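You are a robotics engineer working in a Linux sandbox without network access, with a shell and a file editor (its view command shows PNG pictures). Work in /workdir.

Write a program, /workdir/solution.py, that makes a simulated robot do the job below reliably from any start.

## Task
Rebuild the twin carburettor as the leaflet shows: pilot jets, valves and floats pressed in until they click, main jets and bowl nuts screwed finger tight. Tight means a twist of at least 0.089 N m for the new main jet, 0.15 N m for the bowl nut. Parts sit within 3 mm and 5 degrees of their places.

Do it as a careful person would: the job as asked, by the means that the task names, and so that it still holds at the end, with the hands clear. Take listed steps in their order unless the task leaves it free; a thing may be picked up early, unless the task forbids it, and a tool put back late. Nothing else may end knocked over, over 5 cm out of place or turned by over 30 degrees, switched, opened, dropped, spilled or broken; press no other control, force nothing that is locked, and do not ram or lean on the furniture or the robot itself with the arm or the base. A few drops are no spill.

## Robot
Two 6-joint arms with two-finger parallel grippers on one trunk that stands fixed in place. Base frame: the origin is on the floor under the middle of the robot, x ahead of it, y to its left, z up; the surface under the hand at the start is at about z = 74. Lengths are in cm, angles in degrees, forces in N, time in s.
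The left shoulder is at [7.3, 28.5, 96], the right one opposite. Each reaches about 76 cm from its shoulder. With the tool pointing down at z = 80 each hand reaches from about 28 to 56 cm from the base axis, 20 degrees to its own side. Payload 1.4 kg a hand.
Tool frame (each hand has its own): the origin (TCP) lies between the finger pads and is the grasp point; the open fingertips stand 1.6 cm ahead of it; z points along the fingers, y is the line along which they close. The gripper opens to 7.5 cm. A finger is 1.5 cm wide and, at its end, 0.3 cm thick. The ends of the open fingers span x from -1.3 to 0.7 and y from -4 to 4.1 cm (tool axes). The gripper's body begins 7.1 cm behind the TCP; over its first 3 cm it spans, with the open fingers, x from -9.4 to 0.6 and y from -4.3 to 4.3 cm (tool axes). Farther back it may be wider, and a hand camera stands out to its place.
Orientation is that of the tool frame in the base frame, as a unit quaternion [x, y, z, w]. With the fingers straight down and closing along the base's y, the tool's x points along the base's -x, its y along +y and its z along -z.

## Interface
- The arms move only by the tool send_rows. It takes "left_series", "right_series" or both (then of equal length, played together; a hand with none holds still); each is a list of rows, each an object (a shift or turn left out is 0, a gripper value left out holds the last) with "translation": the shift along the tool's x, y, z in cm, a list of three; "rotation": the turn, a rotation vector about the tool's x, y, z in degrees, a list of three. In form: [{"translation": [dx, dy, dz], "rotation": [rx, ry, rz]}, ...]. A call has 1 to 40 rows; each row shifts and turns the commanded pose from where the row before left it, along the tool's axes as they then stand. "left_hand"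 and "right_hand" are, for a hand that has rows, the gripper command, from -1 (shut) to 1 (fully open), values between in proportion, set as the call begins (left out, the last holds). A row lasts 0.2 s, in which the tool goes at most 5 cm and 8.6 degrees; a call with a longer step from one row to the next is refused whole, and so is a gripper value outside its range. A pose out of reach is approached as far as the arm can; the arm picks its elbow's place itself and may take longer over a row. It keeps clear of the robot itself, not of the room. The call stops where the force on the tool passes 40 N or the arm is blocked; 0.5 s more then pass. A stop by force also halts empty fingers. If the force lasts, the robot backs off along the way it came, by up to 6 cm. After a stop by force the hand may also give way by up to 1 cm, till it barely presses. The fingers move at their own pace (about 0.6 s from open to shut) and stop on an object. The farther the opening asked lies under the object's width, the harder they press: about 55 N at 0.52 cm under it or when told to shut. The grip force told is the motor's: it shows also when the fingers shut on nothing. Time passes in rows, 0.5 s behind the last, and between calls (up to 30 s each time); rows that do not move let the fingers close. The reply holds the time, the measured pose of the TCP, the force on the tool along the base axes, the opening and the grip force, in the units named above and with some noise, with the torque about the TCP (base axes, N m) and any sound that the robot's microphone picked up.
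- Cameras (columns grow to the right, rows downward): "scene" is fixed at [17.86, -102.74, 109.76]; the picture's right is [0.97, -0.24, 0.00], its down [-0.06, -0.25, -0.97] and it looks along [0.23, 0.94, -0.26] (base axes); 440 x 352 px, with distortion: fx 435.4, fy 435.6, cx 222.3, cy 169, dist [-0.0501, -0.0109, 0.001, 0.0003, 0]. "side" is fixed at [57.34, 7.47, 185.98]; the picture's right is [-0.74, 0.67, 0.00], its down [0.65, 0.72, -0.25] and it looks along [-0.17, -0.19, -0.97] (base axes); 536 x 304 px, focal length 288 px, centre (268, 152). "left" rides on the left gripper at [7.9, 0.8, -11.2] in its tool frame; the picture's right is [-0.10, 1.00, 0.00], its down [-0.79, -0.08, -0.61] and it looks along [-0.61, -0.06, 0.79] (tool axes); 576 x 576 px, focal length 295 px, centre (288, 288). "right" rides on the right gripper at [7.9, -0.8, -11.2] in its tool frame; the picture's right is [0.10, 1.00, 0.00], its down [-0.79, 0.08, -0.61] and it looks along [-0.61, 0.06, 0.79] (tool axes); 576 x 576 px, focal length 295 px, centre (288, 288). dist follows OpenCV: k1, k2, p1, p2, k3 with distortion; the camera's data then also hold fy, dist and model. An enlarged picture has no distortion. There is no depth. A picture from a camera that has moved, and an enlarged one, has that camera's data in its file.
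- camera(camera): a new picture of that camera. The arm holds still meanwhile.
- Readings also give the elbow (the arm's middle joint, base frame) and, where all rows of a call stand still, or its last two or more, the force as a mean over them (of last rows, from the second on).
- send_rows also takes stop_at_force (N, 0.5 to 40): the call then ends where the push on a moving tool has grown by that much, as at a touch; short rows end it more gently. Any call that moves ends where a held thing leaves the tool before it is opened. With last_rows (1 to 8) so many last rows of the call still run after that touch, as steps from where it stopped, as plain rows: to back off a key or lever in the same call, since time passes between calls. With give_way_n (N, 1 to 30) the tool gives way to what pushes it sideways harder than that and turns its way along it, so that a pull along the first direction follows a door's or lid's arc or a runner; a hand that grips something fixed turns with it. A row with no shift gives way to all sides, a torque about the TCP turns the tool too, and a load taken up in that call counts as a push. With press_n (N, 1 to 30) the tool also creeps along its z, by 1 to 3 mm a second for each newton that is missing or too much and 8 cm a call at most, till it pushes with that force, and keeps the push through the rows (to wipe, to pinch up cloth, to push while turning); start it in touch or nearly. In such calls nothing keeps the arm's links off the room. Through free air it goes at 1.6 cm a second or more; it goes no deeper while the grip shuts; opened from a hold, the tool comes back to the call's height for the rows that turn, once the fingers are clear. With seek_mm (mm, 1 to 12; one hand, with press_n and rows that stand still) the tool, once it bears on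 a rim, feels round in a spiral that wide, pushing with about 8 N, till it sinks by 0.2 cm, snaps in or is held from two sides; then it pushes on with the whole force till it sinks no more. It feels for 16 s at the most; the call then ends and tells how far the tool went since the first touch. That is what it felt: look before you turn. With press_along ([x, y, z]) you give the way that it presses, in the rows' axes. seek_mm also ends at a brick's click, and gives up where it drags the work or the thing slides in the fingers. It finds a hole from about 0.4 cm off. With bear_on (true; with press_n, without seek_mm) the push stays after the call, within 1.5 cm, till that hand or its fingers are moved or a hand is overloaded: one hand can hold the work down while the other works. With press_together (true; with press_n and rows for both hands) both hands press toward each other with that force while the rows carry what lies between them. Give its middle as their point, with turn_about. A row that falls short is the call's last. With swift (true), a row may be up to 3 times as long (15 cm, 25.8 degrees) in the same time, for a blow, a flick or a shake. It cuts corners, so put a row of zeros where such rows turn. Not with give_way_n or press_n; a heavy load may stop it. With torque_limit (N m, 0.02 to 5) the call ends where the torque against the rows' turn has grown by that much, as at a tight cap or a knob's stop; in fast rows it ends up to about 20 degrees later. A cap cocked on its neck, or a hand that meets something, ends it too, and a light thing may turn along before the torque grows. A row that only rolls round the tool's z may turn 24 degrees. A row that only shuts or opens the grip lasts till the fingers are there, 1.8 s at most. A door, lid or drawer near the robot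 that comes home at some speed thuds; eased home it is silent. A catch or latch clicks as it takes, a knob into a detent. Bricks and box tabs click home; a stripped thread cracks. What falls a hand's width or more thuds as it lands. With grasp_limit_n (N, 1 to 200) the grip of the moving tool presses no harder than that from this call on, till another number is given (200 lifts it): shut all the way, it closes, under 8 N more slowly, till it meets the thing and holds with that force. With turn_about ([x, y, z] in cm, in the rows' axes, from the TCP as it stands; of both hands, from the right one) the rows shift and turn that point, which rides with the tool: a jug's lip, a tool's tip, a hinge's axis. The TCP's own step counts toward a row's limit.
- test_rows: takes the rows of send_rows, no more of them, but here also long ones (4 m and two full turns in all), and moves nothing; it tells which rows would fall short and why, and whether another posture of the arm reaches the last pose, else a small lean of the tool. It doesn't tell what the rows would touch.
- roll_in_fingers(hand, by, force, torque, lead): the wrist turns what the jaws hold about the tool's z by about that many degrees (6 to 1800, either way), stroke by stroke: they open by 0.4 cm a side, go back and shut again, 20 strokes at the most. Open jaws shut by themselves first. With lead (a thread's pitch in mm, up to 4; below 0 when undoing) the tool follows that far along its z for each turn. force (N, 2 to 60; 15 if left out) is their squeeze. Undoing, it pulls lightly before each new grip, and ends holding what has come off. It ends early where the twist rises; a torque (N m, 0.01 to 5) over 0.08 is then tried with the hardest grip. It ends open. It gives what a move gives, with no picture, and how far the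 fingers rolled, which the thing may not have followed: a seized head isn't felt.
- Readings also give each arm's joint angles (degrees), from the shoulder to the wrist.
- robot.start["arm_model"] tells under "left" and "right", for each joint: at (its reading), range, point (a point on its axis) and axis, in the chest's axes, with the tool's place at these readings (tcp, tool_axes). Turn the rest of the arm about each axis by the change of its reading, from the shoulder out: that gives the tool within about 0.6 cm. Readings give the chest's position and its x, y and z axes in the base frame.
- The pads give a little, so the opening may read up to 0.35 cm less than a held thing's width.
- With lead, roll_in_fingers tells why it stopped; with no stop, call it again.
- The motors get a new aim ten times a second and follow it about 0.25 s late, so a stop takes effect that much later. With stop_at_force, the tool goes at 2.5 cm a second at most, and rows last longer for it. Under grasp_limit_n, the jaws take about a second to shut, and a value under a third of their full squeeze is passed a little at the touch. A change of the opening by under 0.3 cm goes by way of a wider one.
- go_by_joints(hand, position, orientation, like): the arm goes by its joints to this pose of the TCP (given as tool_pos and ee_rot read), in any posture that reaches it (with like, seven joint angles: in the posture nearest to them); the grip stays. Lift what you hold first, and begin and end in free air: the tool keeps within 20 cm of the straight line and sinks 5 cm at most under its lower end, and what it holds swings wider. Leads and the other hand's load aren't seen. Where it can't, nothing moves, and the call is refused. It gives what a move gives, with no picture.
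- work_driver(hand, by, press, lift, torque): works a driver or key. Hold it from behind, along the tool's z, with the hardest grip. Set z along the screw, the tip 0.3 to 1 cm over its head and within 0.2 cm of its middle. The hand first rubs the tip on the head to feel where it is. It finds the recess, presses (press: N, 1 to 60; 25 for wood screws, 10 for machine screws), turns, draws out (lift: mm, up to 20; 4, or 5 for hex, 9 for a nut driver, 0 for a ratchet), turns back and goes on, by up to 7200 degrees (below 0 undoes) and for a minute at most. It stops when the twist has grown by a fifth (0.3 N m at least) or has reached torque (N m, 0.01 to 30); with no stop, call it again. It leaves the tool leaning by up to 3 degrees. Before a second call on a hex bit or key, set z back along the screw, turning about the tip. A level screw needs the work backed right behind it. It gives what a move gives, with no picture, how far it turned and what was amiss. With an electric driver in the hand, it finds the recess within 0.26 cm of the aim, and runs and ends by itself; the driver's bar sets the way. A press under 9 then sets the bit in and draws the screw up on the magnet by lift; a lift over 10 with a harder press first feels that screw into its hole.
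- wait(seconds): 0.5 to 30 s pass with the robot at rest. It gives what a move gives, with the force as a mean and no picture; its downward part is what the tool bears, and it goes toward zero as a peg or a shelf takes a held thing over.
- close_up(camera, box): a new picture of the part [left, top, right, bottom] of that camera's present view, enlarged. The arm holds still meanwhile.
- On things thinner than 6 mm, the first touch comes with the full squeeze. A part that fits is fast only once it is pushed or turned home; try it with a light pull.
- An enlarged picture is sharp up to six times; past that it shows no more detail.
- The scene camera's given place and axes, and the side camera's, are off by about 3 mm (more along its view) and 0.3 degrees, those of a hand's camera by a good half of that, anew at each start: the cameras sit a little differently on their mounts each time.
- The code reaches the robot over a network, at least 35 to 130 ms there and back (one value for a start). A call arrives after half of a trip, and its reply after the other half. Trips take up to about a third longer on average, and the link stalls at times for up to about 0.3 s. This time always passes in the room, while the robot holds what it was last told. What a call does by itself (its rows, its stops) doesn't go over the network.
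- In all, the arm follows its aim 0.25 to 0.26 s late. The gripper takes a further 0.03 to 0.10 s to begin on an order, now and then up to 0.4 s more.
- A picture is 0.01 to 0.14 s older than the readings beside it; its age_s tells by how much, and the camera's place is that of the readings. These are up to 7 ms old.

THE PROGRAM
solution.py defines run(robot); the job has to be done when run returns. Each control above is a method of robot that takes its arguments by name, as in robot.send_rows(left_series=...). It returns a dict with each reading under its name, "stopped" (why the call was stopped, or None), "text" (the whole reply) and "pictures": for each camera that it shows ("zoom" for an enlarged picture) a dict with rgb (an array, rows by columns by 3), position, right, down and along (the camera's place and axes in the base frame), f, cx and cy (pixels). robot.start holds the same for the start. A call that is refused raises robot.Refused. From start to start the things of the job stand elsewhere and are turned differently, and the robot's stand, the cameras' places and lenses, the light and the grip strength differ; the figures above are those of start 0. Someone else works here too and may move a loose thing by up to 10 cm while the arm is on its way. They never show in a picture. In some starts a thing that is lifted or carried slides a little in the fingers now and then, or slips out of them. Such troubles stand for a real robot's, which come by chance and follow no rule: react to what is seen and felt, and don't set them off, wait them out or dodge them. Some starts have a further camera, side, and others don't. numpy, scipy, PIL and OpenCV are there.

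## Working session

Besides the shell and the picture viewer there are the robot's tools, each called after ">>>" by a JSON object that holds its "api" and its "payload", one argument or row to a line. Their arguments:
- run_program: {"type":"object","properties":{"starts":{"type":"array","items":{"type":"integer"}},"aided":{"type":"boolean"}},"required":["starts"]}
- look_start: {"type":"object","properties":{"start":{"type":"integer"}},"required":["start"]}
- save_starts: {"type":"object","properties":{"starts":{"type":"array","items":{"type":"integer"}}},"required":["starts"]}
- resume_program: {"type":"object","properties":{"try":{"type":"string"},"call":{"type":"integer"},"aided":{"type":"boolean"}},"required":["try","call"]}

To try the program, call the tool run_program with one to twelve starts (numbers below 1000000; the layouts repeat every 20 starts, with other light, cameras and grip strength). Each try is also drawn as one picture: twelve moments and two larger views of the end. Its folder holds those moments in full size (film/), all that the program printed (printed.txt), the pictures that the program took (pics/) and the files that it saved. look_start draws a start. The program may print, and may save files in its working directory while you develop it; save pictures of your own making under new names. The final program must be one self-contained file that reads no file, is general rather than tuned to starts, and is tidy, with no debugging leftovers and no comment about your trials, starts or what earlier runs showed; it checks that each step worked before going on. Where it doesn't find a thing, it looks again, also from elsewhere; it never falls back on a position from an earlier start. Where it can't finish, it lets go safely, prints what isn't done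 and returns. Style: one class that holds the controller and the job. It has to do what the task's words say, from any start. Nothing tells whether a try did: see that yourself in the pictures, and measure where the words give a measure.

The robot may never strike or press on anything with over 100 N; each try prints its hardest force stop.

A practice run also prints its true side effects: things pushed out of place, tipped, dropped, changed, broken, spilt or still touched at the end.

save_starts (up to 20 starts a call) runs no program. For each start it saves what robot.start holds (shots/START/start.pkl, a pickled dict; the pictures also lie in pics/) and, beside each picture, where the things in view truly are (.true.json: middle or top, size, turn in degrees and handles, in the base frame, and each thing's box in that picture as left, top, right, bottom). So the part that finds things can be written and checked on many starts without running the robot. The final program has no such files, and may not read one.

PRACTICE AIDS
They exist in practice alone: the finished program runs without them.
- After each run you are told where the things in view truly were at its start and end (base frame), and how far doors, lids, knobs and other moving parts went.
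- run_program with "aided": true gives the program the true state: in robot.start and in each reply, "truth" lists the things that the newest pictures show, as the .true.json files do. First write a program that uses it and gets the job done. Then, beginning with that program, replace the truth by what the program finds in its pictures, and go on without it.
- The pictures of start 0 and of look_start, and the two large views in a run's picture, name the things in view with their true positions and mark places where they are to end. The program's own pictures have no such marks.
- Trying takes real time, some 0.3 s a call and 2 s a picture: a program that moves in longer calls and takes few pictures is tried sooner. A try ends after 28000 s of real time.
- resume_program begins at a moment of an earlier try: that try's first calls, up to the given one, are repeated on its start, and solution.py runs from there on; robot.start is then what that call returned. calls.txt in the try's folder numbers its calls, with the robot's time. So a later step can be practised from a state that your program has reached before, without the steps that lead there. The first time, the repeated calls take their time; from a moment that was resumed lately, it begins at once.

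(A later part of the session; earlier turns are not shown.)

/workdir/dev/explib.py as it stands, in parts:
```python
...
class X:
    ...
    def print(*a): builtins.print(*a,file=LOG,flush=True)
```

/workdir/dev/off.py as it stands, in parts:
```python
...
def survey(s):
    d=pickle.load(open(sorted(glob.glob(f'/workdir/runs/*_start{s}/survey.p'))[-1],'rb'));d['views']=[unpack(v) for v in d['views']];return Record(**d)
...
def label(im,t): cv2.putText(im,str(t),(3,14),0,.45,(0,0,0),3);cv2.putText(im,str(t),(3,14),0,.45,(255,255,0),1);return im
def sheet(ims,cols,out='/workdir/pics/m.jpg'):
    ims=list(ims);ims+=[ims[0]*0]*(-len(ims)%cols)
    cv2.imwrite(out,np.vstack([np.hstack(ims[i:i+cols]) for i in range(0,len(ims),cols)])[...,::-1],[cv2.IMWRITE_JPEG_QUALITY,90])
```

```bash
cd /workdir && cat src/e_calibration.py src/g_planning.py
```

```text
from d_things import *


# ---------------------------------------------------------------- calibration

TRIM_SPREAD = np.array([1.5, 0.6, 1, 3, 3, 4, 0.3, 0.3, 0.3, 0.3, 1, 0.01, 0.15, 0.15, 0.15])


def true_camera(view, trim, mount):
    """trim: the errors of the six joints, of the arm's stand (six) and of the camera's aim (three)."""
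    return true_tool(view.hand, trim, view.joints, view.swing) @ nudged(mount, np.r_[0, 0, 0, trim[12:]])


def covered(view, shape, pose, margin=0.0):
    """A mask of the pixels that the shape's solids cover, grown by about margin (cm)."""
    mask = np.zeros(view.rgb.shape[:2], np.uint8)
    for corners in shape.hulls:
        depth = apply(inverse(view.pose) @ pose, corners)[:, 2]
        if depth.min() > 1:
            hull = cv2.convexHull(np.round(project(view, apply(pose, corners))).astype(np.int32))
            cv2.fillConvexPoly(mask, hull, 1)
            cv2.polylines(mask, [hull], True, 1, 1 + int(2 * margin * view.f / depth.mean()))
    return mask > 0


def bench_features(view):
    """Spots of the bench's pattern: their rays in the camera's axes, their rough places and their descriptions."""
    cell, count = 0.14, 600
    corner = view.pose[:2, 3] - cell * count / 2
    free = from_above(view, np.uint8(~covered(view, *view.screens[0][:2], 0.5)), BENCH, corner, (count, count), cell)
    free[:, :max(0, int((18 - corner[0]) / cell))] = 0
    left, top, width, height = cv2.boundingRect(free)
    if min(width, height) < 40:
        return None
    corner, free = corner + cell * np.array([left, top]), free[top:top + height, left:left + width]
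    grey = cv2.GaussianBlur(cv2.cvtColor(view.rgb, cv2.COLOR_RGB2GRAY), (0, 0), 1.0)
    grey = from_above(view, grey, BENCH, corner, (width, height), cell)
    spots, marks = cv2.SIFT_create(500, contrastThreshold=0.008).detectAndCompute(grey, cv2.erode(free, np.ones((9, 9))))
    if len(spots) < 10:
        return None
    places = np.array([[*(corner + cell * (np.array(spot.pt) - 0.25)), BENCH] for spot in spots])
    return Record(rays=unit(apply(inverse(view.pose), places)), places=places, marks=unit(marks).astype(np.float32))


def bench_matches(views):
    """Rows of two views' numbers and their two rays to the same spot of the bench."""
    features, rows = [(i, found) for i, found in enumerate(map(bench_features, views)) if found], []
    for (i, a), (j, b) in itertools.combinations(features, 2):
        likeness = a.marks @ b.marks.T
        partner, (second, first) = likeness.argmax(1), np.partition(likeness, -2, axis=1)[:, -2:].T
        good = np.nonzero((1 - first < 0.6 * (1 - second)) & (length(a.places - b.places[partner]) < 12))[0]
        if len(good) >= 8:
            agree = cv2.estimateAffine2D(a.places[good, :2], b.places[partner[good], :2], ransacReprojThreshold=0.4)[1]
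            good = good[agree.ravel() > 0]
        if len(good) >= 8:
            rows += [[i, j, *a.rays[k], *b.rays[partner[k]]] for k in good[::1 + len(good) // 40]]
    return np.array(rows).reshape(-1, 8)


def bench_gaps(cameras, matches):
    """How far apart (cm at 30 cm range) each match's two rays meet the bench."""
    places, ranges = [], 0
    for number, rays in ((matches[:, 0], matches[:, 2:5]), (matches[:, 1], matches[:, 5:8])):
        poses = cameras[number.astype(int)]
        rays = (poses[:, :3, :3] @ rays[..., None])[..., 0]
        reach = (BENCH - poses[:, 2, 3:]) / rays[:, 2:]
        places.append(poses[:, :2, 3] + rays[:, :2] * reach)
        ranges += reach
    return (places[0] - places[1]) * 60 / ranges


def solve_trims(views, matches, mounts):
    """The arms' errors that make the views agree about the bench, and the median gap that is left."""
    def gaps(values):
        trims = dict(zip(HANDS, values.reshape(2, -1)))
        return bench_gaps(np.array([true_camera(view, trims[view.hand], mounts[view.hand]) for view in views]), matches)

    stiffness = 1 / np.tile(TRIM_SPREAD, 2) ** 2
    values = np.zeros(len(stiffness))
    for _ in range(3):
        now, step = gaps(values), np.zeros(len(values))
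        rates = np.array([(gaps(values + 0.01 * axis) - now).ravel() / 0.01 for axis in np.eye(len(values))])
        for _ in range(6):
            left = length(now + (step @ rates).reshape(-1, 2))
            typical = np.median(left)
            weighted = rates * np.repeat(1 / (typical ** 2 + left ** 2 / 2), 2) * min(1.0, 300 / len(left))
            step = -np.linalg.solve(weighted @ rates.T + np.diag(stiffness), weighted @ now.ravel() + stiffness * values)
        values = values + step
    return dict(zip(HANDS, values.reshape(2, -1))), typical
from e_calibration import *


# ---------------------------------------------------------------- planning

PAD = np.array([0.2, 0.0, 1.28])
PITCHES = range(-180, 180, 10)


def middle_of(thing):
    return apply(thing.pose, thing.kind.middle)


def surroundings(things, point, radius):
    """The solids and surface points of the things within radius of the point, as one shape in the base frame."""
    planes = np.concatenate([thing.kind.shape.planes @ inverse(thing.pose) for thing in things])
    middles = np.concatenate([apply(thing.pose, thing.kind.shape.middles) for thing in things])
    radii = np.concatenate([thing.kind.shape.radii for thing in things])
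    cloud = np.concatenate([apply(thing.pose, thing.kind.cloud) for thing in things])
    near = length(middles - point) < radius + radii
    return Record(planes=planes[near].astype(np.float32), middles=middles[near], radii=radii[near],
                  cloud=cloud[length(cloud - point) < radius])


def room(scene, tool, opening):
    """The least distance between the hand and the scene, bench included."""
    hand = hand_shape(round(opening, 1))
    points = apply(tool, hand.cloud)
    lowest = points[:, 2].min()
    return min(lowest - BENCH, clearance(scene, np.eye(4), points),
               clearance(hand, tool, scene.cloud[scene.cloud[:, 2] > lowest - 1.5], 1.5))


def raised(pose, height):
    return shift(0, 0, height) @ pose


def within_reach(hand, tool):
    """The joint angles for this pose, held a little inside their ranges."""
    return np.clip(backward(hand, tool), JOINT_RANGE[:, 0] + 0.1, JOINT_RANGE[:, 1] - 0.1)


def strain(arm, tool, lift):
    """How awkward it is for the arm to stand at this pose and lift (cm) over it; infinite out of reach."""
    if length(tool[:3, 3] - ARM_BASE[arm.hand]) > 72:
        return math.inf
    margin = math.inf
    for pose in (raised(tool, lift), tool):
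        joints = read_joints(arm.hand, arm.trim, pose)
        margin = min(margin, joint_margin(joints), (math.degrees(joints[2]) + 72) / 2.5)
        if margin < 2:
            return math.inf
    return 8 / min(margin, 16) + 2 * max(0.0, abs(joints[4]) - 0.7)


def hold_pose(hold, yaw, pitch):
    """The tool in the part's axes."""
    return turn("z", yaw) @ shift(*hold[0]) @ pointing(hold[1], pitch) @ shift(*-PAD)


def make_station(arms, things, kind, pose, lift, spare):
    """A place where a part is taken or left, with the ways each hand reaches it, by hand, hold and pitch.

    spare: how much wider than the part the fingers have to open there.
    """
    ways, level = {}, abs(pose[2, 2]) > 0.7
    for number, hold in enumerate(kind.holds):
        for yaw, pitch in itertools.product(range(0, 360, (kind.period or 15) if level else 180), PITCHES):
            if level and math.cos(math.radians(pitch)) * pose[2, 2] < 0.2:
                continue
            tool = pose @ hold_pose(hold, yaw, pitch)
            lean = math.degrees(math.atan2(-tool[2, 0], -tool[2, 2]))
            for arm in arms if -45 < lean < 75 else ():
                cost = strain(arm, tool, lift) + ((lean - 3) / 22) ** 2
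                if cost < math.inf:
                    ways.setdefault((arm.hand, number, pitch), []).append(Record(tool=tool, cost=cost, room=None))
    return Record(kind=kind, pose=pose, lift=lift, spare=spare, ways=ways,
                  scene=surroundings(things, pose[:3, 3], 22))


def best_way(station, key):
    """The cheapest of a station's ways for one grip, once the room around the hand is counted in."""
    point, _, width = station.kind.holds[key[1]]
    while True:
        way = min(station.ways[key], key=lambda way: way.cost)
        if way.room is not None:
            return way
        way.room = room(station.scene, way.tool, width + station.spare)
        if way.room > -0.1:
            way.room = min(way.room, room(station.scene, raised(way.tool, station.lift), width + station.spare))
        eye = apply(raised(way.tool, station.lift), [7.9, 0, -11.2])
        blind = hidden(station.scene, np.eye(4), eye, apply(station.pose, [point]))[0]
        way.cost += 0.8 / (way.room + 0.15) + 3 * blind if way.room > -0.1 else math.inf


def best_carry(start, end):
    """The cheapest grip with which one hand takes a part at one station and leaves it at the other."""
    def bound(key):
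        return sum(min(way.cost for way in station.ways[key]) for station in (start, end))

    best = Record(cost=math.inf)
    for key in sorted(sorted(start.ways.keys() & end.ways.keys()), key=bound):
        if bound(key) < best.cost:
            take, leave = best_way(start, key), best_way(end, key)
            if take.cost + leave.cost < best.cost:
                best = Record(cost=take.cost + leave.cost, hand=key[0], width=start.kind.holds[key[1]][2],
                              start=start, end=end, take=take, leave=leave)
    return best


def route(arm, goal, things, opening):
    """Tool poses that lead to the goal, as low as the things on the way allow."""
    start = arm.tool
    scene = surroundings(things, (start[:3, 3] + goal[:3, 3]) / 2, length(start[:3, 3] - goal[:3, 3]) / 2 + 25)
    best = -math.inf, None
    for height in (0, 84, 89, 93, 97, 101, 105):
        knots = [within_reach(arm.hand, raised(end, height - end[2, 3])) for end in (start, goal) if end[2, 3] < height]
        knots = [backward(arm.hand, start), *knots, backward(arm.hand, goal)]
        poses = [forward(arm.hand, joints) for a, b in zip(knots, knots[1:])
                 for joints in np.linspace(a, b, 2 + int(np.max(np.degrees(abs(b - a)) / [4, 5, 5, 7, 7, 8])))[1:]]
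        worst = 0.0
        for pose in poses[:-1]:
            gap = room(scene, pose, opening)
            if arm.held:
                load = apply(pose @ arm.held.grip, arm.held.kind.cloud[::3])
                gap = min(gap, clearance(scene, np.eye(4), load), load[:, 2].min() - BENCH)
            worst = min(worst, gap - min(1.4, *(0.3 * length(pose[:3, 3] - end[:3, 3]) for end in (start, goal))))
            if worst <= best[0]:
                break
        else:
            best = worst, poses
        if worst == 0:
            break
    return best[1]
```

```bash
cd /workdir && cat src/h_control.py src/i_handling.py
```

```text
from g_planning import *


# ---------------------------------------------------------------- the robot and the job

# Poses of the left tool as x, y, z, yaw and pitch; the right one mirrors them.
PARKED = (22, 45, 100, 43, 5)
OUTLOOKS = ((26, 42, 100, 0, 0), (38, 44, 103, 10, 22), (41, 38, 100, -75, 20), (40, 26, 101, 75, 25),
            (40, 17, 104, -10, 27), (42, 5, 102, -75, 25), (27, 12, 100, 0, 0), (33, 14, 97, -110, 0))


class Setback(Exception):
    """A step did not work out."""


class Rebuilder:
    """Drives the two arms and does the job."""

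    def __init__(self, robot):
        self.robot, self.reading = robot, robot.start
        self.arms = {hand: Record(hand=hand, trim=np.zeros(len(TRIM_SPREAD)), swing=0.0, joints=None, command=None,
                                  held=None) for hand in HANDS}
        self.sounds = ""
        self.note(robot.start)
        for arm in self.arms.values():
            arm.mount = arm.given_mount = inverse(arm.read) @ camera_pose(robot.start["pictures"][arm.hand])

    # ------------------------------------------------------------ moving

    def note(self, reading):
        self.reading = reading
        self.sounds += "".join(line for line in reading.get("text", "").splitlines() if line.startswith("heard"))
        for hand, arm in self.arms.items():
            arm.read = shift(*reading[hand + "_tool_pos"])
            arm.read[:3, :3] = Rotation.from_quat(reading[hand + "_ee_rot"]).as_matrix()
            joints = backward(hand, arm.read)
            if arm.joints is not None:
                arm.swing = float(np.clip(arm.swing + math.degrees(joints[0] - arm.joints[0]) / 0.105, -1, 1))
            arm.joints, arm.opening = joints, reading[hand + "_opening"]
            arm.tool = true_tool(hand, arm.trim, joints, arm.swing)
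            arm.force = np.array(reading.get(hand + "_mean force", reading[hand + "_contact_force"]))

    def send(self, arm, poses, opening=None, pace=4.0, rest=0, load=None, **options):
        """Leads the tool through these true poses, by at most pace (cm) a row, and then rests for some rows.

        load: a force and a torque that the pads are to exert there; the soft joints are wound up by that much.
        """
        steps, command = [], arm.joints if arm.command is None else arm.command
        last = forward(arm.hand, command)
        for pose in poses:
            command = read_joints(arm.hand, arm.trim, pose, arm.swing)
            if load is not None:
                command += load_torques(arm.hand, backward(arm.hand, pose), apply(pose, PAD), *load) / JOINT_STIFFNESS
            aim = forward(arm.hand, command)
            whole = offset(last, aim)
            for between in blend(last, aim, max(1, math.ceil(max(length(whole[:3]) / pace, length(whole[3:]) / 8.4)))):
                steps.append(offset(last, between))
                last = between
        if poses:
            arm.command = None if load is None else command
        rows = [{"translation": step[:3].tolist(), "rotation": step[3:].tolist()}
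                for step in steps + [np.zeros(6)] * rest]
        if opening is not None:
            options[arm.hand + "_hand"] = min(1.0, opening / 3.75 - 1)
        for first in range(0, len(rows), 40):
            self.note(self.robot.send_rows(**{arm.hand + "_series": rows[first:first + 40]}, **options))
            if self.reading["stopped"]:
                arm.command = None
                return False
        return True

    def swing_to(self, arm, pose, **options):
        start, end = backward(arm.hand, arm.tool), backward(arm.hand, pose)
        count = 1 + int(np.degrees(abs(end - start).max()) / 5)
        return self.send(arm, [forward(arm.hand, joints) for joints in np.linspace(start, end, count + 1)[1:]], **options)

    # ------------------------------------------------------------ seeing

    def picture(self, arm, box):
        taken = self.robot.close_up(camera=arm.hand, box=box)["pictures"]["zoom"]
        view = Record(hand=arm.hand, rgb=np.asarray(taken["rgb"], np.uint8), f=taken["f"], cache={}, swing=arm.swing,
                      centre=np.array([taken["cx"], taken["cy"]]) - 0.5, opening=arm.opening,
                      joints=backward(arm.hand, camera_pose(taken) @ inverse(arm.given_mount)))
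        return self.placed(view)

    def placed(self, view):
        """Gives the view the camera's true pose, as far as it is known, and the hand as a screen before it."""
        arm = self.arms[view.hand]
        view.tool = true_tool(arm.hand, arm.trim, view.joints, view.swing)
        view.pose = true_camera(view, arm.trim, arm.mount)
        view.screens = [(hand_shape(round(view.opening, 1)), view.tool, 0.05)]
        return view

    def look(self, arm, point, width):
        """An enlarged picture about width (cm) across around the point, or None where that is out of sight."""
        lens = self.robot.start["pictures"][arm.hand]
        local, size = apply(inverse(arm.tool @ arm.mount), point), len(lens["rgb"])
        middle = size / 2 + lens["f"] * local[:2] / max(local[2], 1.0)
        if middle.min() < 0 or middle.max() > size:
            return None
        side = int(np.clip(width * lens["f"] * length(local) / local[2] ** 2, size / 6, size))
        left, top = (int(value) for value in np.clip(middle - side / 2, 0, size - side))
        return self.picture(arm, [left, top, left + side, top + side])

    def find_mounts(self, views):
        """Shifts each camera on its hand until the open fingertips are seen where they are."""
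        for arm in self.arms.values():
            shifts, tips = [], fingertips(arm.opening)
            own = [self.placed(view) for view in views if view.hand == arm.hand]
            for pair in zip(own[0:10:2], own[1:10:2]):
                pair = [Record(**{**vars(view), "pose": inverse(view.tool) @ view.pose, "screens": [], "cache": {}})
                        for view in pair]
                shifts.append(fit(tips, np.eye(4), pair, [0.2] * 3 + [0] * 3, (0.5, 0.4, 0.3, 0.2, 0.1, 0.05)).pose[:3, 3])
            arm.mount = shift(*-np.median(shifts, axis=0)) @ arm.mount

    def survey(self):
        """Pictures of the whole bench from both hands; they also tell the arms' true joint offsets."""
        views = []
        for arm in self.arms.values():
            self.swing_to(arm, self.outlook(arm, *PARKED), opening=7.5)
        for arm in self.arms.values():
            for outlook in OUTLOOKS:
                self.swing_to(arm, self.outlook(arm, *outlook), rest=3)
                views += [self.picture(arm, [left, 0, left + 300, 300]) for left in (0, 276)]
            self.swing_to(arm, self.outlook(arm, *PARKED))
        self.find_mounts(views)
        matches = bench_matches(views)
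        if len(matches) < 60:
            raise Setback("the bench shows too little pattern to calibrate the arms")
        trims, self.gap = solve_trims(views, matches, {hand: arm.mount for hand, arm in self.arms.items()})
        for hand, arm in self.arms.items():
            arm.trim = trims[hand]
        self.find_mounts(views)
        self.note(self.reading)
        return [self.placed(view) for view in views]

    @staticmethod
    def outlook(arm, x, y, z, yaw, pitch):
        side = 1 if arm.hand == "left" else -1
        return shift(x, side * y, z) @ pointing(side * yaw, pitch)
    # ------------------------------------------------------------ handling

    def others(self, *apart):
        return [thing for thing in self.things if not any(thing is one for one in apart)]

    def travel(self, arm, goal, opening=None):
        widest = max(arm.opening, opening or 0)
        if not self.send(arm, route(arm, goal, self.others(arm.held), widest), opening, rest=2):
            raise Setback(f"the {arm.hand} arm was stopped on its way")

    def settle(self, arm, goal, tolerance=0.05, tries=5, depth=0.15):
        """Small moves until the tool stands within tolerance (cm) of the goal sideways and within depth in height."""
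        for attempt in range(tries + 1):
            error = apply(goal, PAD) - apply(arm.tool, PAD)
            if length(error[:2]) < tolerance and abs(error[2]) < depth or attempt == tries:
                return error
            self.send(arm, [nudged(arm.tool, offset(arm.tool, goal) * (0.8 if attempt else 1))], pace=0.6)

    def set_fingers(self, arm, opening, force=200):
        self.send(arm, [], opening, rest=1, grasp_limit_n=force)

    def screens_near(self, point, *apart):
        return [(surroundings(self.others(*apart), point, 14), np.eye(4), -0.03)]

    def locate(self, arm, part, radius):
        """Finds a resting part within radius of where it is thought to be."""
        kind, middle = part.kind, middle_of(part)
        view = self.look(arm, middle, kind.size + 2 * radius)
        screens = self.screens_near(middle, part)
        start = sweep(kind.shape, [part.pose], view, radius, 0.05, screens + view.screens) if view else None
        if not start:
            return False
        found = fit(kind.shape, start[0][1], [view], [0.3, 0.3, 0.1, 0.5, 0.5, 4 if kind.period else 0],
                    (0.2, 0.1, 0.05, 0.03), screens)
        self.show("locate", view, kind.shape, part.pose, found)
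        if found.share < 0.45:
            return False
        part.pose = found.pose
        return True

    def locate_carb(self, arm, chamber, width=11, *apart):
        """Measures the carburettor's pose from its chambers' edges."""
        middle = (self.carb.pose @ CHAMBERS[chamber])[:3, 3]
        view = self.look(arm, middle, width)
        screens = self.screens_near(middle, self.carb, arm.held, *apart)
        if arm.held:
            screens.append((arm.held.kind.shape, arm.tool @ arm.held.grip, 0.05))
        start = sweep(CHAMBER_PAIR, [self.carb.pose], view, 0.8, 0.06, screens + view.screens)
        found = fit(CHAMBER_PAIR, start[0][1], [view], [0.3, 0.3, 0.15, 0.3, 0.3, 0.5], (0.15, 0.08, 0.04), screens)
        self.show("carb", view, CHAMBER_PAIR, self.carb.pose, found)
        if found.share < 0.4:
            raise Setback("the carburettor is not where it was")
        change = found.pose @ inverse(self.carb.pose)
        for thing in self.things:
            if thing is self.carb or thing.chamber is not None:
                thing.pose = change @ thing.pose

    def locate_held(self, arm):
        part = arm.held
        view = self.look(arm, apply(arm.tool @ part.grip, part.kind.middle), part.kind.size + 0.8)
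        pose = view.tool @ part.grip
        start = sweep(part.kind.shape, [pose], view, 0.4, 0.04, view.screens)
        found = fit(part.kind.shape, start[0][1], [view], [0.15, 0.15, 0.12, 2, 2, 2 if part.kind.period else 0],
                    (0.15, 0.08, 0.04, 0.02), prior=pose)
        self.show("held", view, part.kind.shape, pose, found)
        if found.share < 0.4:
            raise Setback(f"the {part.kind.name} is not in the hand")
        part.grip = inverse(view.tool) @ found.pose

    def pick(self, part, carry):
        arm, hold = self.arms[carry.hand], inverse(part.pose) @ carry.take.tool
        opening = min(7.5, carry.width + carry.start.spare + float(np.clip(carry.take.room - 0.2, 0, 0.6)))
        self.travel(arm, raised(carry.take.tool, carry.start.lift), opening)
        if not self.locate(arm, part, 1.5):
            raise Setback(f"the {part.kind.name} is not where it was")
        self.settle(arm, raised(part.pose @ hold, carry.start.lift - 0.7), 0.15, depth=0.5)
        self.settle(arm, raised(part.pose @ hold, 0.2), 0.15, depth=0.3)
        if not self.locate(arm, part, 0.6):
            raise Setback(f"the {part.kind.name} is not where it was")
        self.trace("pick", self.settle(arm, part.pose @ hold, 0.06, depth=0.08))
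        part.grip = inverse(arm.tool) @ part.pose
        part.grip[1, 3] = inverse(hold)[1, 3]
        self.set_fingers(arm, 0, 30)
        self.trace("shut", arm.opening, self.reading[arm.hand + "_gripper_force"])
        arm.held = part
        self.send(arm, [raised(arm.tool, carry.start.lift)], pace=0.8)

    def tool_for(self, arm, pose):
        """The tool pose that brings the held part to this pose, or to the nearest one that looks the same."""
        kind, now = arm.held.kind, arm.tool @ arm.held.grip
        twist = heading((inverse(pose) @ aimed(now, pose[:3, 2]))[:3, 0])
        if kind.period >= 180:
            twist -= wrap(twist, kind.period)
        return pose @ turn("z", twist) @ inverse(arm.held.grip)

    def seat_of(self, kind, chamber):
        return self.carb.pose @ CHAMBERS[chamber] @ kind.seat

    def plan(self, part, chamber):
        kind, arms, things = part.kind, self.arms.values(), self.others(part)
        start = make_station(arms, things, kind, part.pose, kind.height - kind.holds[0][0][2] + 2, 0.8)
        end = make_station(arms, things, kind, self.seat_of(kind, chamber), kind.entry + 1.2, 0.2)
        return best_carry(start, end)

    def use(self, hand):
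        """Parks the other arm."""
        for arm in self.arms.values():
            parked = self.outlook(arm, *PARKED)
            if arm.hand != hand and length(arm.tool[:3, 3] - parked[:3, 3]) > 6:
                self.travel(arm, parked)
        return self.arms.get(hand)
```

```bash
cd /workdir && cat dev/build.py dev/debug.py dev/x_lib.py dev/x4.py dev/off.py; ls runs; df -h /workdir | tail -1
```

```text
import sys,glob,re
parts=[re.sub(r'^from [a-z]_\w+ import \*\n','',open(f).read(),flags=re.M) for f in sorted(glob.glob('src/*.py'))]
s=''
for p in parts:
    p=p.strip('\n')+'\n';s+=('' if not s else '\n' if p.startswith('    ') else '\n\n')+p
if len(sys.argv)>1:
    s="import os\nfor k in('OMP','OPENBLAS'): os.environ[k+'_NUM_THREADS']='1'\n"+s+'\n\n'+open('dev/debug.py').read()+''.join('\n\n'+open(f).read() for f in sys.argv[1:] if f!='-')
open('solution.py','w').write(s);compile(s,'solution.py','exec');print(len(s.splitlines()),'lines')
import pickle,time,sys,resource
cv2.setNumThreads(1)
np.set_printoptions(precision=2,suppress=True,linewidth=200)
def log(*a):
    if 'runs' in os.getcwd():
        with open('log.txt','a') as f: print(*a,file=f)
    else: print(*a)
def pack(v): return {**{k:x for k,x in vars(v).items() if k not in('rgb','cache','screens')},'jpg':cv2.imencode('.jpg',v.rgb[...,::-1],[cv2.IMWRITE_JPEG_QUALITY,96,cv2.IMWRITE_JPEG_SAMPLING_FACTOR,cv2.IMWRITE_JPEG_SAMPLING_FACTOR_444])[1]}
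class Spy:
    def __init__(s,r,n=0):
        s.r=r;s.start=r.start;s.Refused=r.Refused;s.n=n;s.truth={};s.now=[];s.take(r.start)
        if n: s.start={**s.wait(seconds=.5),'pictures':pickle.load(open('/workdir/shots/0/start.pkl','rb'))['pictures']}
    def take(s,o):
        if o.get('truth'): s.now=o['truth']
        for t in o.get('truth') or []: s.truth[t['name'],tuple(np.round(t['centre']))]=t
    def __getattr__(s,name):
        def f(**k):
            o=getattr(s.r,name)(**k);s.n+=1;s.take(o)
            extra=[l for l in o['text'].split('\n') if not l.startswith(('left','right','chest','clock','taken','head'))]
            if (extra and name not in('close_up','camera')) or o.get('stopped'): log('   #',s.n,name,o.get('stopped'),extra)
            return o
        return f
NAMES={'emulsion tube':TUBE,'new pilot jet':PILOT,'float valve':VALVE,'new main jet':MAIN,'carburettor float':FLOAT,'bowl gasket':GASKET,'carburettor bowl':BOWL,'bowl nut':NUT,'twin carburettor':CARB}
def from_truth(truth):
    T=[Record(kind=STAND,pose=np.eye(4),chamber=None)]
    for t in truth:
        k=NAMES.get(t['name'])
        if k:
            T.append(Record(kind=k,pose=shift(*t['centre'][:2],t['foot_top_z'][0])@turn('z',t['yaw'])@shift(0,-k.middle[1]),chamber=None))
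            if k is GASKET and t['centre'][2]<78: T.append(Record(kind=TRAY,pose=T[-1].pose@shift(-5,-5.8,-1.8),chamber=None))
    return T
def overlay(v,items,size=400,crop=1.0):
    P=[outline(s,p,v,v.screens,most=500).pixels for s,p in items];A=np.vstack(P+[np.zeros((0,2))])
    lo,w=np.zeros(2),v.rgb.shape[1]
    if crop and len(A)>3: w=min(w,max(np.ptp(A,axis=0))*1.3*crop);lo=np.clip((A.min(0)+A.max(0))/2-w/2,0,v.rgb.shape[1]-w)
    k=size/w;im=cv2.warpAffine(v.rgb,np.array([[k,0,-k*lo[0]],[0,k,-k*lo[1]]]),(size,size),flags=cv2.INTER_CUBIC)
    for pts,c in zip(P,[(255,0,0),(0,255,0),(0,128,255)]*9):
        for p in (pts-lo)*k: cv2.circle(im,(int(round(p[0]*8)),int(round(p[1]*8))),4,c,-1,cv2.LINE_AA,3)
    return np.ascontiguousarray(im[::-1,::-1])
class Dev(Rebuilder):
    def trace(s,*a): log('%d t%.0f'%(s.robot.n,s.reading['clock']),*[round(x,2) if isinstance(x,float) else x for x in a])
    def show(s,tag,v,shape,before,f):
        c=shift(*shape.points.mean(0));s.trace(tag,(f.pose@c-before@c)[:3,3],offset(before,f.pose)[3:],'share %.2f len %.1f'%(f.share,f.length))
        os.makedirs('v',exist_ok=True);n='v/%04d_%s'%(s.robot.n,tag);cv2.imwrite(n+'.jpg',overlay(v,[(shape,f.pose)])[...,::-1]);pickle.dump((pack(v),before,f.pose),open(n+'.p','wb'))
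    def save(s,name):
        K={id(k):n for n,k in globals().items() if isinstance(k,Record)}
        pickle.dump(dict(arms={h:{**vars(a),'held':[t is a.held for t in s.things]} for h,a in s.arms.items()},things=[{**vars(t),'kind':K[id(t.kind)]} for t in s.things]),open('state_%s.p'%name,'wb'));s.trace('SAVED',name)
    def restore(s,f):
        d=pickle.load(open(f,'rb'));s.things=[Record(**{**t,'kind':globals()[t['kind']]}) for t in d['things']];s.carb=[t for t in s.things if t.kind is CARB][0]
        for h,a in d['arms'].items(): s.arms[h]=Record(**{**a,'held':s.things[a['held'].index(True)] if any(a['held']) else None})
        s.note(s.reading)
class X(Dev):
    def begin(b):
        V=b.survey();b.things=from_truth(b.robot.truth.values());b.carb=C=[t for t in b.things if t.kind is CARB][0]
        F=[fit(CHAMBER_PAIR,sweep(CHAMBER_PAIR,[C.pose],v,3,.15,v.screens)[0][1],[v],[.5]*3+[.2,.2,2],[.4,.3,.2,.1,.05]) for v in V if outline(CHAMBER_PAIR,C.pose,v,v.screens).length>120]
        f=max(F,key=lambda f:f.share).pose;G=shift(*f[:2,3],BENCH)@turn('z',heading(f[:3,0]))@inverse(C.pose)
        for t in b.things[1:]: t.pose=G@t.pose
        b.save('survey')
    def fetch(s,kind,ch):
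        t=time.process_time();opts=[(s.plan(p,ch),p) for p in s.things if p.kind is kind and p.chamber is None];carry,part=min(opts,key=lambda o:o[0].cost)
        s.trace('=====',kind.name,ch,[round(o[0].cost,1) for o in opts],carry.hand,'room',carry.take.room,carry.leave.room,'q',np.degrees(backward(carry.hand,carry.take.tool)).round(),np.degrees(backward(carry.hand,carry.leave.tool)).round(),'cpu',time.process_time()-t)
        arm=s.use(carry.hand);s.pick(part,carry)
        s.travel(arm,raised(carry.leave.tool,carry.end.lift));s.locate_held(arm);s.locate_carb(arm,ch,11 if kind.size<6 and kind is not NUT else 30)
        return arm,part
    def rel(s,arm,kind,ch,tag=''):
        seat=s.seat_of(kind,ch);d=(arm.tool@arm.held.grip-seat)[:3,3];s.trace(tag,'rel',d,'tilt',angle((arm.tool@arm.held.grip)[:3,2],seat[:3,2]),'F',arm.force,'T',s.reading[arm.hand+'_ft_torque'],'op',arm.opening);return d
    def where(s,kind):
        s.trace('truth',[(t['centre'],t['foot_top_z'],t['yaw'],t['tilt']) for t in s.robot.now if NAMES.get(t['name']) is kind])
    def insert(s,kind,ch,push=1.0,n=4):
        arm,part=s.fetch(kind,ch)
        s.trace('settle',s.settle(arm,s.tool_for(arm,raised(s.seat_of(kind,ch),kind.entry+.3))));s.locate_carb(arm,ch,11 if kind.size<6 and kind is not NUT else 30)
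        s.trace('settle',s.settle(arm,s.tool_for(arm,raised(s.seat_of(kind,ch),kind.entry+.3))));s.rel(arm,kind,ch,'hover');s.save(kind.name[-4:]+str(ch))
        s.send(arm,[s.tool_for(arm,s.seat_of(kind,ch))],pace=.25,rest=2);s.rel(arm,kind,ch,'down')
        for i in range(n): s.send(arm,[raised(arm.tool,-push/n)],pace=.25,rest=3);s.rel(arm,kind,ch,'push')
        return arm,part
    def leave(s,arm,part,ch):
        try: s.locate_held(arm)
        except Setback: pass
        s.rel(arm,part.kind,ch,'seen');part.pose=arm.tool@part.grip;part.chamber=ch;T=arm.tool
        s.set_fingers(arm,part.kind.holds[0][2]+.3);arm.held=None;s.send(arm,[raised(T,3.5)],pace=.6,rest=1)
        s.locate_carb(arm,ch,11 if part.kind.size<6 and part.kind is not NUT else 30);s.locate(arm,part,.4);s.trace('SEATED',offset(s.seat_of(part.kind,ch),part.pose));s.where(part.kind)
    def trel(s,arm,kind,ch):
        seat=s.seat_of(kind,ch);d=(arm.tool@arm.held.grip-seat)[:3,3];h=heading(arm.tool[:3,1])-90
        return (turn('z',-h)[:3,:3]@d)
    def enter(s,arm,kind,ch,w=8):
        at=lambda z,o=0: shift(*(turn('z',heading(arm.tool[:3,1])-90)[:2,0]*o))@s.tool_for(arm,raised(s.seat_of(kind,ch),z))
        for o in(0,0,-.12,.12,0):
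            s.settle(arm,at(kind.entry+.5,o),.12,2,.2);s.locate_carb(arm,ch,w);s.settle(arm,at(kind.entry+.25,o),.05,4,.2);a=s.trel(arm,kind,ch)
            s.send(arm,[at(kind.entry-.15,o)],pace=.2);b=s.trel(arm,kind,ch)
            s.send(arm,[at(kind.entry-.3,o)],pace=.2,rest=2,load=(-2*UP,0));c=s.trel(arm,kind,ch);s.trace('ENTER',o,a,b,c,arm.force)
            if c[2]<kind.entry-.4: return True
            s.send(arm,[raised(arm.tool,.9)],pace=.5)
    def ramp(s,arm,kind,ch,forces,stop=True):
        s.sounds=''
        for F in forces:
            s.send(arm,[arm.tool],pace=.3,rest=3,load=(-F*UP,0));s.rel(arm,kind,ch,'RAMP %g'%F)
            if s.sounds and stop: break
        s.send(arm,[arm.tool],pace=.6,rest=2);s.rel(arm,kind,ch,'RAMP off')
def yaw_of(arm): return heading(arm.tool[:3,1])-90
def run(robot):
    r=Spy(robot,190);s=X(r);s.restore('/workdir/runs/015_start7/state_valve.p');arm=s.arms['left']
    part=[t for t in s.things if t.kind is VALVE and t.chamber==0][0]
    T=raised(s.seat_of(VALVE,0),.5)@hold_pose(((0,0,2.06),0,0),0,10)
    s.travel(arm,raised(T,1.5),0.1);s.locate_carb(arm,0,8);s.trace('settle',s.settle(arm,raised(T,.3)))
    s.sounds=''
    for F in(1,3,5,7,9,12,15):
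        s.send(arm,[T if F==1 else arm.tool],pace=.3,rest=3,load=(-F*UP,0));s.trace('PRESS',F,(arm.tool-T)[:3,3],arm.force)
        if s.sounds: break
    s.send(arm,[arm.tool,raised(T,2.5)],pace=.6,rest=1);s.locate_carb(arm,0);part.pose=s.seat_of(VALVE,0);s.locate(arm,part,.3);s.trace('SEATED',offset(s.seat_of(VALVE,0),part.pose));s.where(VALVE)
    arm,part=s.fetch(MAIN,0)
    seat=s.seat_of(MAIN,0);axis=shift(*seat[:3,3])
    spin=lambda T,a: axis@turn('z',a)@inverse(axis)@T
    s.trace('j6',np.degrees(arm.joints))
    a=math.degrees(arm.joints[5])+100;s.send(arm,[spin(arm.tool,a*i/30) for i in range(1,31)],rest=2);s.trace('j6',np.degrees(arm.joints))
    s.locate_carb(arm,0);s.settle(arm,s.tool_for(arm,raised(s.seat_of(MAIN,0),1.1)),.1,2,.2);s.locate_carb(arm,0,8)
    seat=s.seat_of(MAIN,0);axis=shift(*seat[:3,3])
    s.settle(arm,s.tool_for(arm,raised(seat,.85)));s.rel(arm,MAIN,0,'hover');s.save('main')
    s.send(arm,[s.tool_for(arm,raised(seat,.4))],pace=.2);s.rel(arm,MAIN,0,'down')
    for i in range(2): s.send(arm,[arm.tool],pace=.2,rest=2,load=(-3*UP,0));s.rel(arm,MAIN,0,'bear')
    y0=yaw_of(arm);T0=s.tool_for(arm,seat)
    for i in range(1,10):
        z=s.trel(arm,MAIN,0)[2]
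        s.send(arm,[raised(spin(T0,-20*(i-1)-5*k),z) for k in range(1,5)],rest=2,load=(-3*UP,0));s.rel(arm,MAIN,0,'turn %d %.1f'%(20*i,wrap(y0-yaw_of(arm)-90)+90))
    s.locate_held(arm);s.where(MAIN);s.save('stroke')
import os,sys,glob
for k in('OMP','OPENBLAS'): os.environ[k+'_NUM_THREADS']='1'
import re
_s=''
for _f in sorted(glob.glob('/workdir/src/*.py')): _s+=re.sub(r'^from [a-z]_\w+ import \*\n','',open(_f).read(),flags=re.M)+'\n'
_s+=open('/workdir/dev/debug.py').read();open('/tmp/all_%d.py'%os.getpid(),'w').write(_s);exec(compile(_s,'/tmp/all_%d.py'%os.getpid(),'exec'))
def unpack(d):
    v=Record(**d);v.rgb=np.ascontiguousarray(cv2.imdecode(v.jpg,1)[...,::-1]);v.cache={};v.screens=[(hand_shape(round(v.opening,1)),v.tool,.05)];return v
def survey(s):
    d=pickle.load(open(sorted(glob.glob(f'/workdir/runs/*_start{s}/survey.p'))[-1],'rb'));d['views']=[unpack(v) for v in d['views']];return Record(**d)
def draw(v,items,size=576,crop=False):
    P=[outline(s,p,v,[*v.screens,*[(a,b,-.03) for a,b in items if b is not p]],most=700).pixels for s,p in items];A=np.vstack(P+[np.zeros((0,2))])
    lo,w=np.zeros(2),v.rgb.shape[1]
    if crop and len(A)>3: w=max(np.ptp(A,axis=0))*1.25*crop;lo=(A.min(0)+A.max(0))/2-w/2
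    k=size/w;im=cv2.warpAffine(v.rgb,np.array([[k,0,-k*lo[0]],[0,k,-k*lo[1]]]),(size,size),flags=cv2.INTER_CUBIC)
    for pts,c in zip(P,[(255,0,0),(0,255,0),(0,128,255),(255,0,255),(0,255,255)]*9):
        for p in (pts-lo)*k: cv2.circle(im,(int(round(p[0]*8)),int(round(p[1]*8))),5,c,-1,cv2.LINE_AA,3)
    return np.ascontiguousarray(im[::-1,::-1])
def label(im,t): cv2.putText(im,str(t),(3,14),0,.45,(0,0,0),3);cv2.putText(im,str(t),(3,14),0,.45,(255,255,0),1);return im
def sheet(ims,cols,out='/workdir/pics/m.jpg'):
    ims=list(ims);ims+=[ims[0]*0]*(-len(ims)%cols)
    cv2.imwrite(out,np.vstack([np.hstack(ims[i:i+cols]) for i in range(0,len(ims),cols)])[...,::-1],[cv2.IMWRITE_JPEG_QUALITY,90])
002_start0
003_start0
004_start0
005_start0
005_start13
006_start0
007_start0
008_start0
009_start0
010_start0
010_start19
011_start0
012_start1
012_start2
012_start3
012_start4
012_start5
012_start6
012_start7
012_start8
012_start9
013_start10
013_start11
013_start12
013_start13
013_start14
013_start15
013_start16
013_start17
013_start18
014_start0
014_start1
014_start13
015_start13
015_start7
016_start7
017_start7
/dev/vda        252G  2.9G   79G   4% /
```

View /workdir/start0/pics/000_side.png

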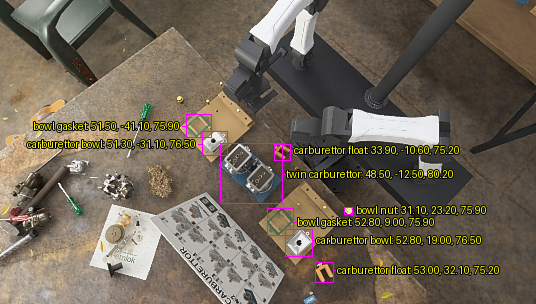

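```bash
cd /workdir && rm -f pics/m.jpg && cat > /tmp/a.py <<'E'
exec(open('/workdir/dev/off.py').read())
S=survey(7)
print(S.views[0].rgb.shape,S.views[0].f)
sheet([label(np.ascontiguousarray(cv2.resize(v.rgb,(240,240),interpolation=cv2.INTER_AREA)[::-1,::-1]),i) for i,v in enumerate(S.views)],8)
for t in S.truth.values() if isinstance(S.truth,dict) else S.truth: print(t['name'],t['centre'],t['yaw'],t.get('tilt'),t['foot_top_z'])
E
python /tmp/a.py; ls pics | head -50; ls runs/008_start0 | head -100 | tr '\n' ' '
```

```text
(576, 576, 3) 565.7
twin carburettor [41.0, -6.0, 80.2] -90.0 0 [74.0, 86.4]
emulsion tube [32.2, 10.4, 76.4] -70.0 0 [74.8, 78.0]
bowl gasket [42.8, 14.0, 75.9] -90.0 0 [75.8, 76.0]
carburettor bowl [33.0, 30.5, 76.3] 82.0 9 [74.0, 78.7]
emulsion tube [35.5, -25.1, 76.4] -136.0 0 [74.8, 78.0]
bowl gasket [42.8, -36.0, 75.9] -90.0 0 [75.8, 76.0]
carburettor bowl [46.5, -24.7, 76.5] 149.0 0 [74.8, 78.3]
new main jet [27.2, 21.2, 77.5] -90.0 0 [76.8, 78.3]
new pilot jet [46.2, 7.3, 75.1] -138.0 0 [74.0, 76.2]
float valve [22.9, 20.3, 74.9] 72.0 0 [74.0, 75.7]
carburettor float [27.4, 5.1, 75.2] -168.0 0 [74.0, 76.3]
bowl nut [34.4, 19.1, 76.7] -107.0 0 [74.8, 78.7]
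new main jet [27.2, -28.8, 77.5] -90.0 0 [76.8, 78.3]
new pilot jet [42.0, -42.1, 75.1] 106.0 0 [74.0, 76.2]
float valve [22.4, -29.2, 74.9] 61.0 0 [74.0, 75.7]
carburettor float [38.5, -49.5, 75.2] 135.0 0 [74.0, 76.3]
leaf.png
m.jpg
m.png
m2.jpg
calls.txt film film.png left69.pkl left69.png left69_nut.pkl left69_nut.png left70.pkl left70.png left70_nut.pkl left70_nut.png left71.pkl left71.png left71_hand.pkl left71_hand.png left71_tip.pkl left71_tip.png left73.pkl left73.png left73_hand.pkl left73_hand.png left73_tip.pkl left73_tip.png left75.pkl left75.png left75_hand.pkl left75_hand.png left75_tip.pkl left75_tip.png left77.pkl left77.png left77_hand.pkl left77_hand.png left77_tip.pkl left77_tip.png left79.pkl left79.png left79_hand.pkl left79_hand.png left79_tip.pkl left79_tip.png left81.pkl left81.png left81_hand.pkl left81_hand.png left81_tip.pkl left81_tip.png log.txt pics printed.txt right50.pkl right50.png right50_chL.pkl right50_chL.png right50_chR.pkl right50_chR.png right50_chRz.pkl right50_chRz.png right51.pkl right51.png right51_chL.pkl right51_chL.png right51_chR.pkl right51_chR.png right51_chRz.pkl right51_chRz.png right52.pkl right52.png right52_chL.pkl right52_chL.png right52_chR.pkl right52_chR.png right52_chRz.pkl right52_chRz.png right53.pkl right53.png right53_chL.pkl right53_chL.png right53_chR.pkl right53_chR.png right53_chRz.pkl right53_chRz.png right54.pkl right54.png right54_chL.pkl right54_chL.png right54_chR.pkl right54_chR.png right54_chRz.pkl right54_chRz.png right55.pkl right55.png right55_tube.pkl right55_tube.png right56.pkl right56.png right56_tube.pkl right56_tube.png right57.pkl right57.png 
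```

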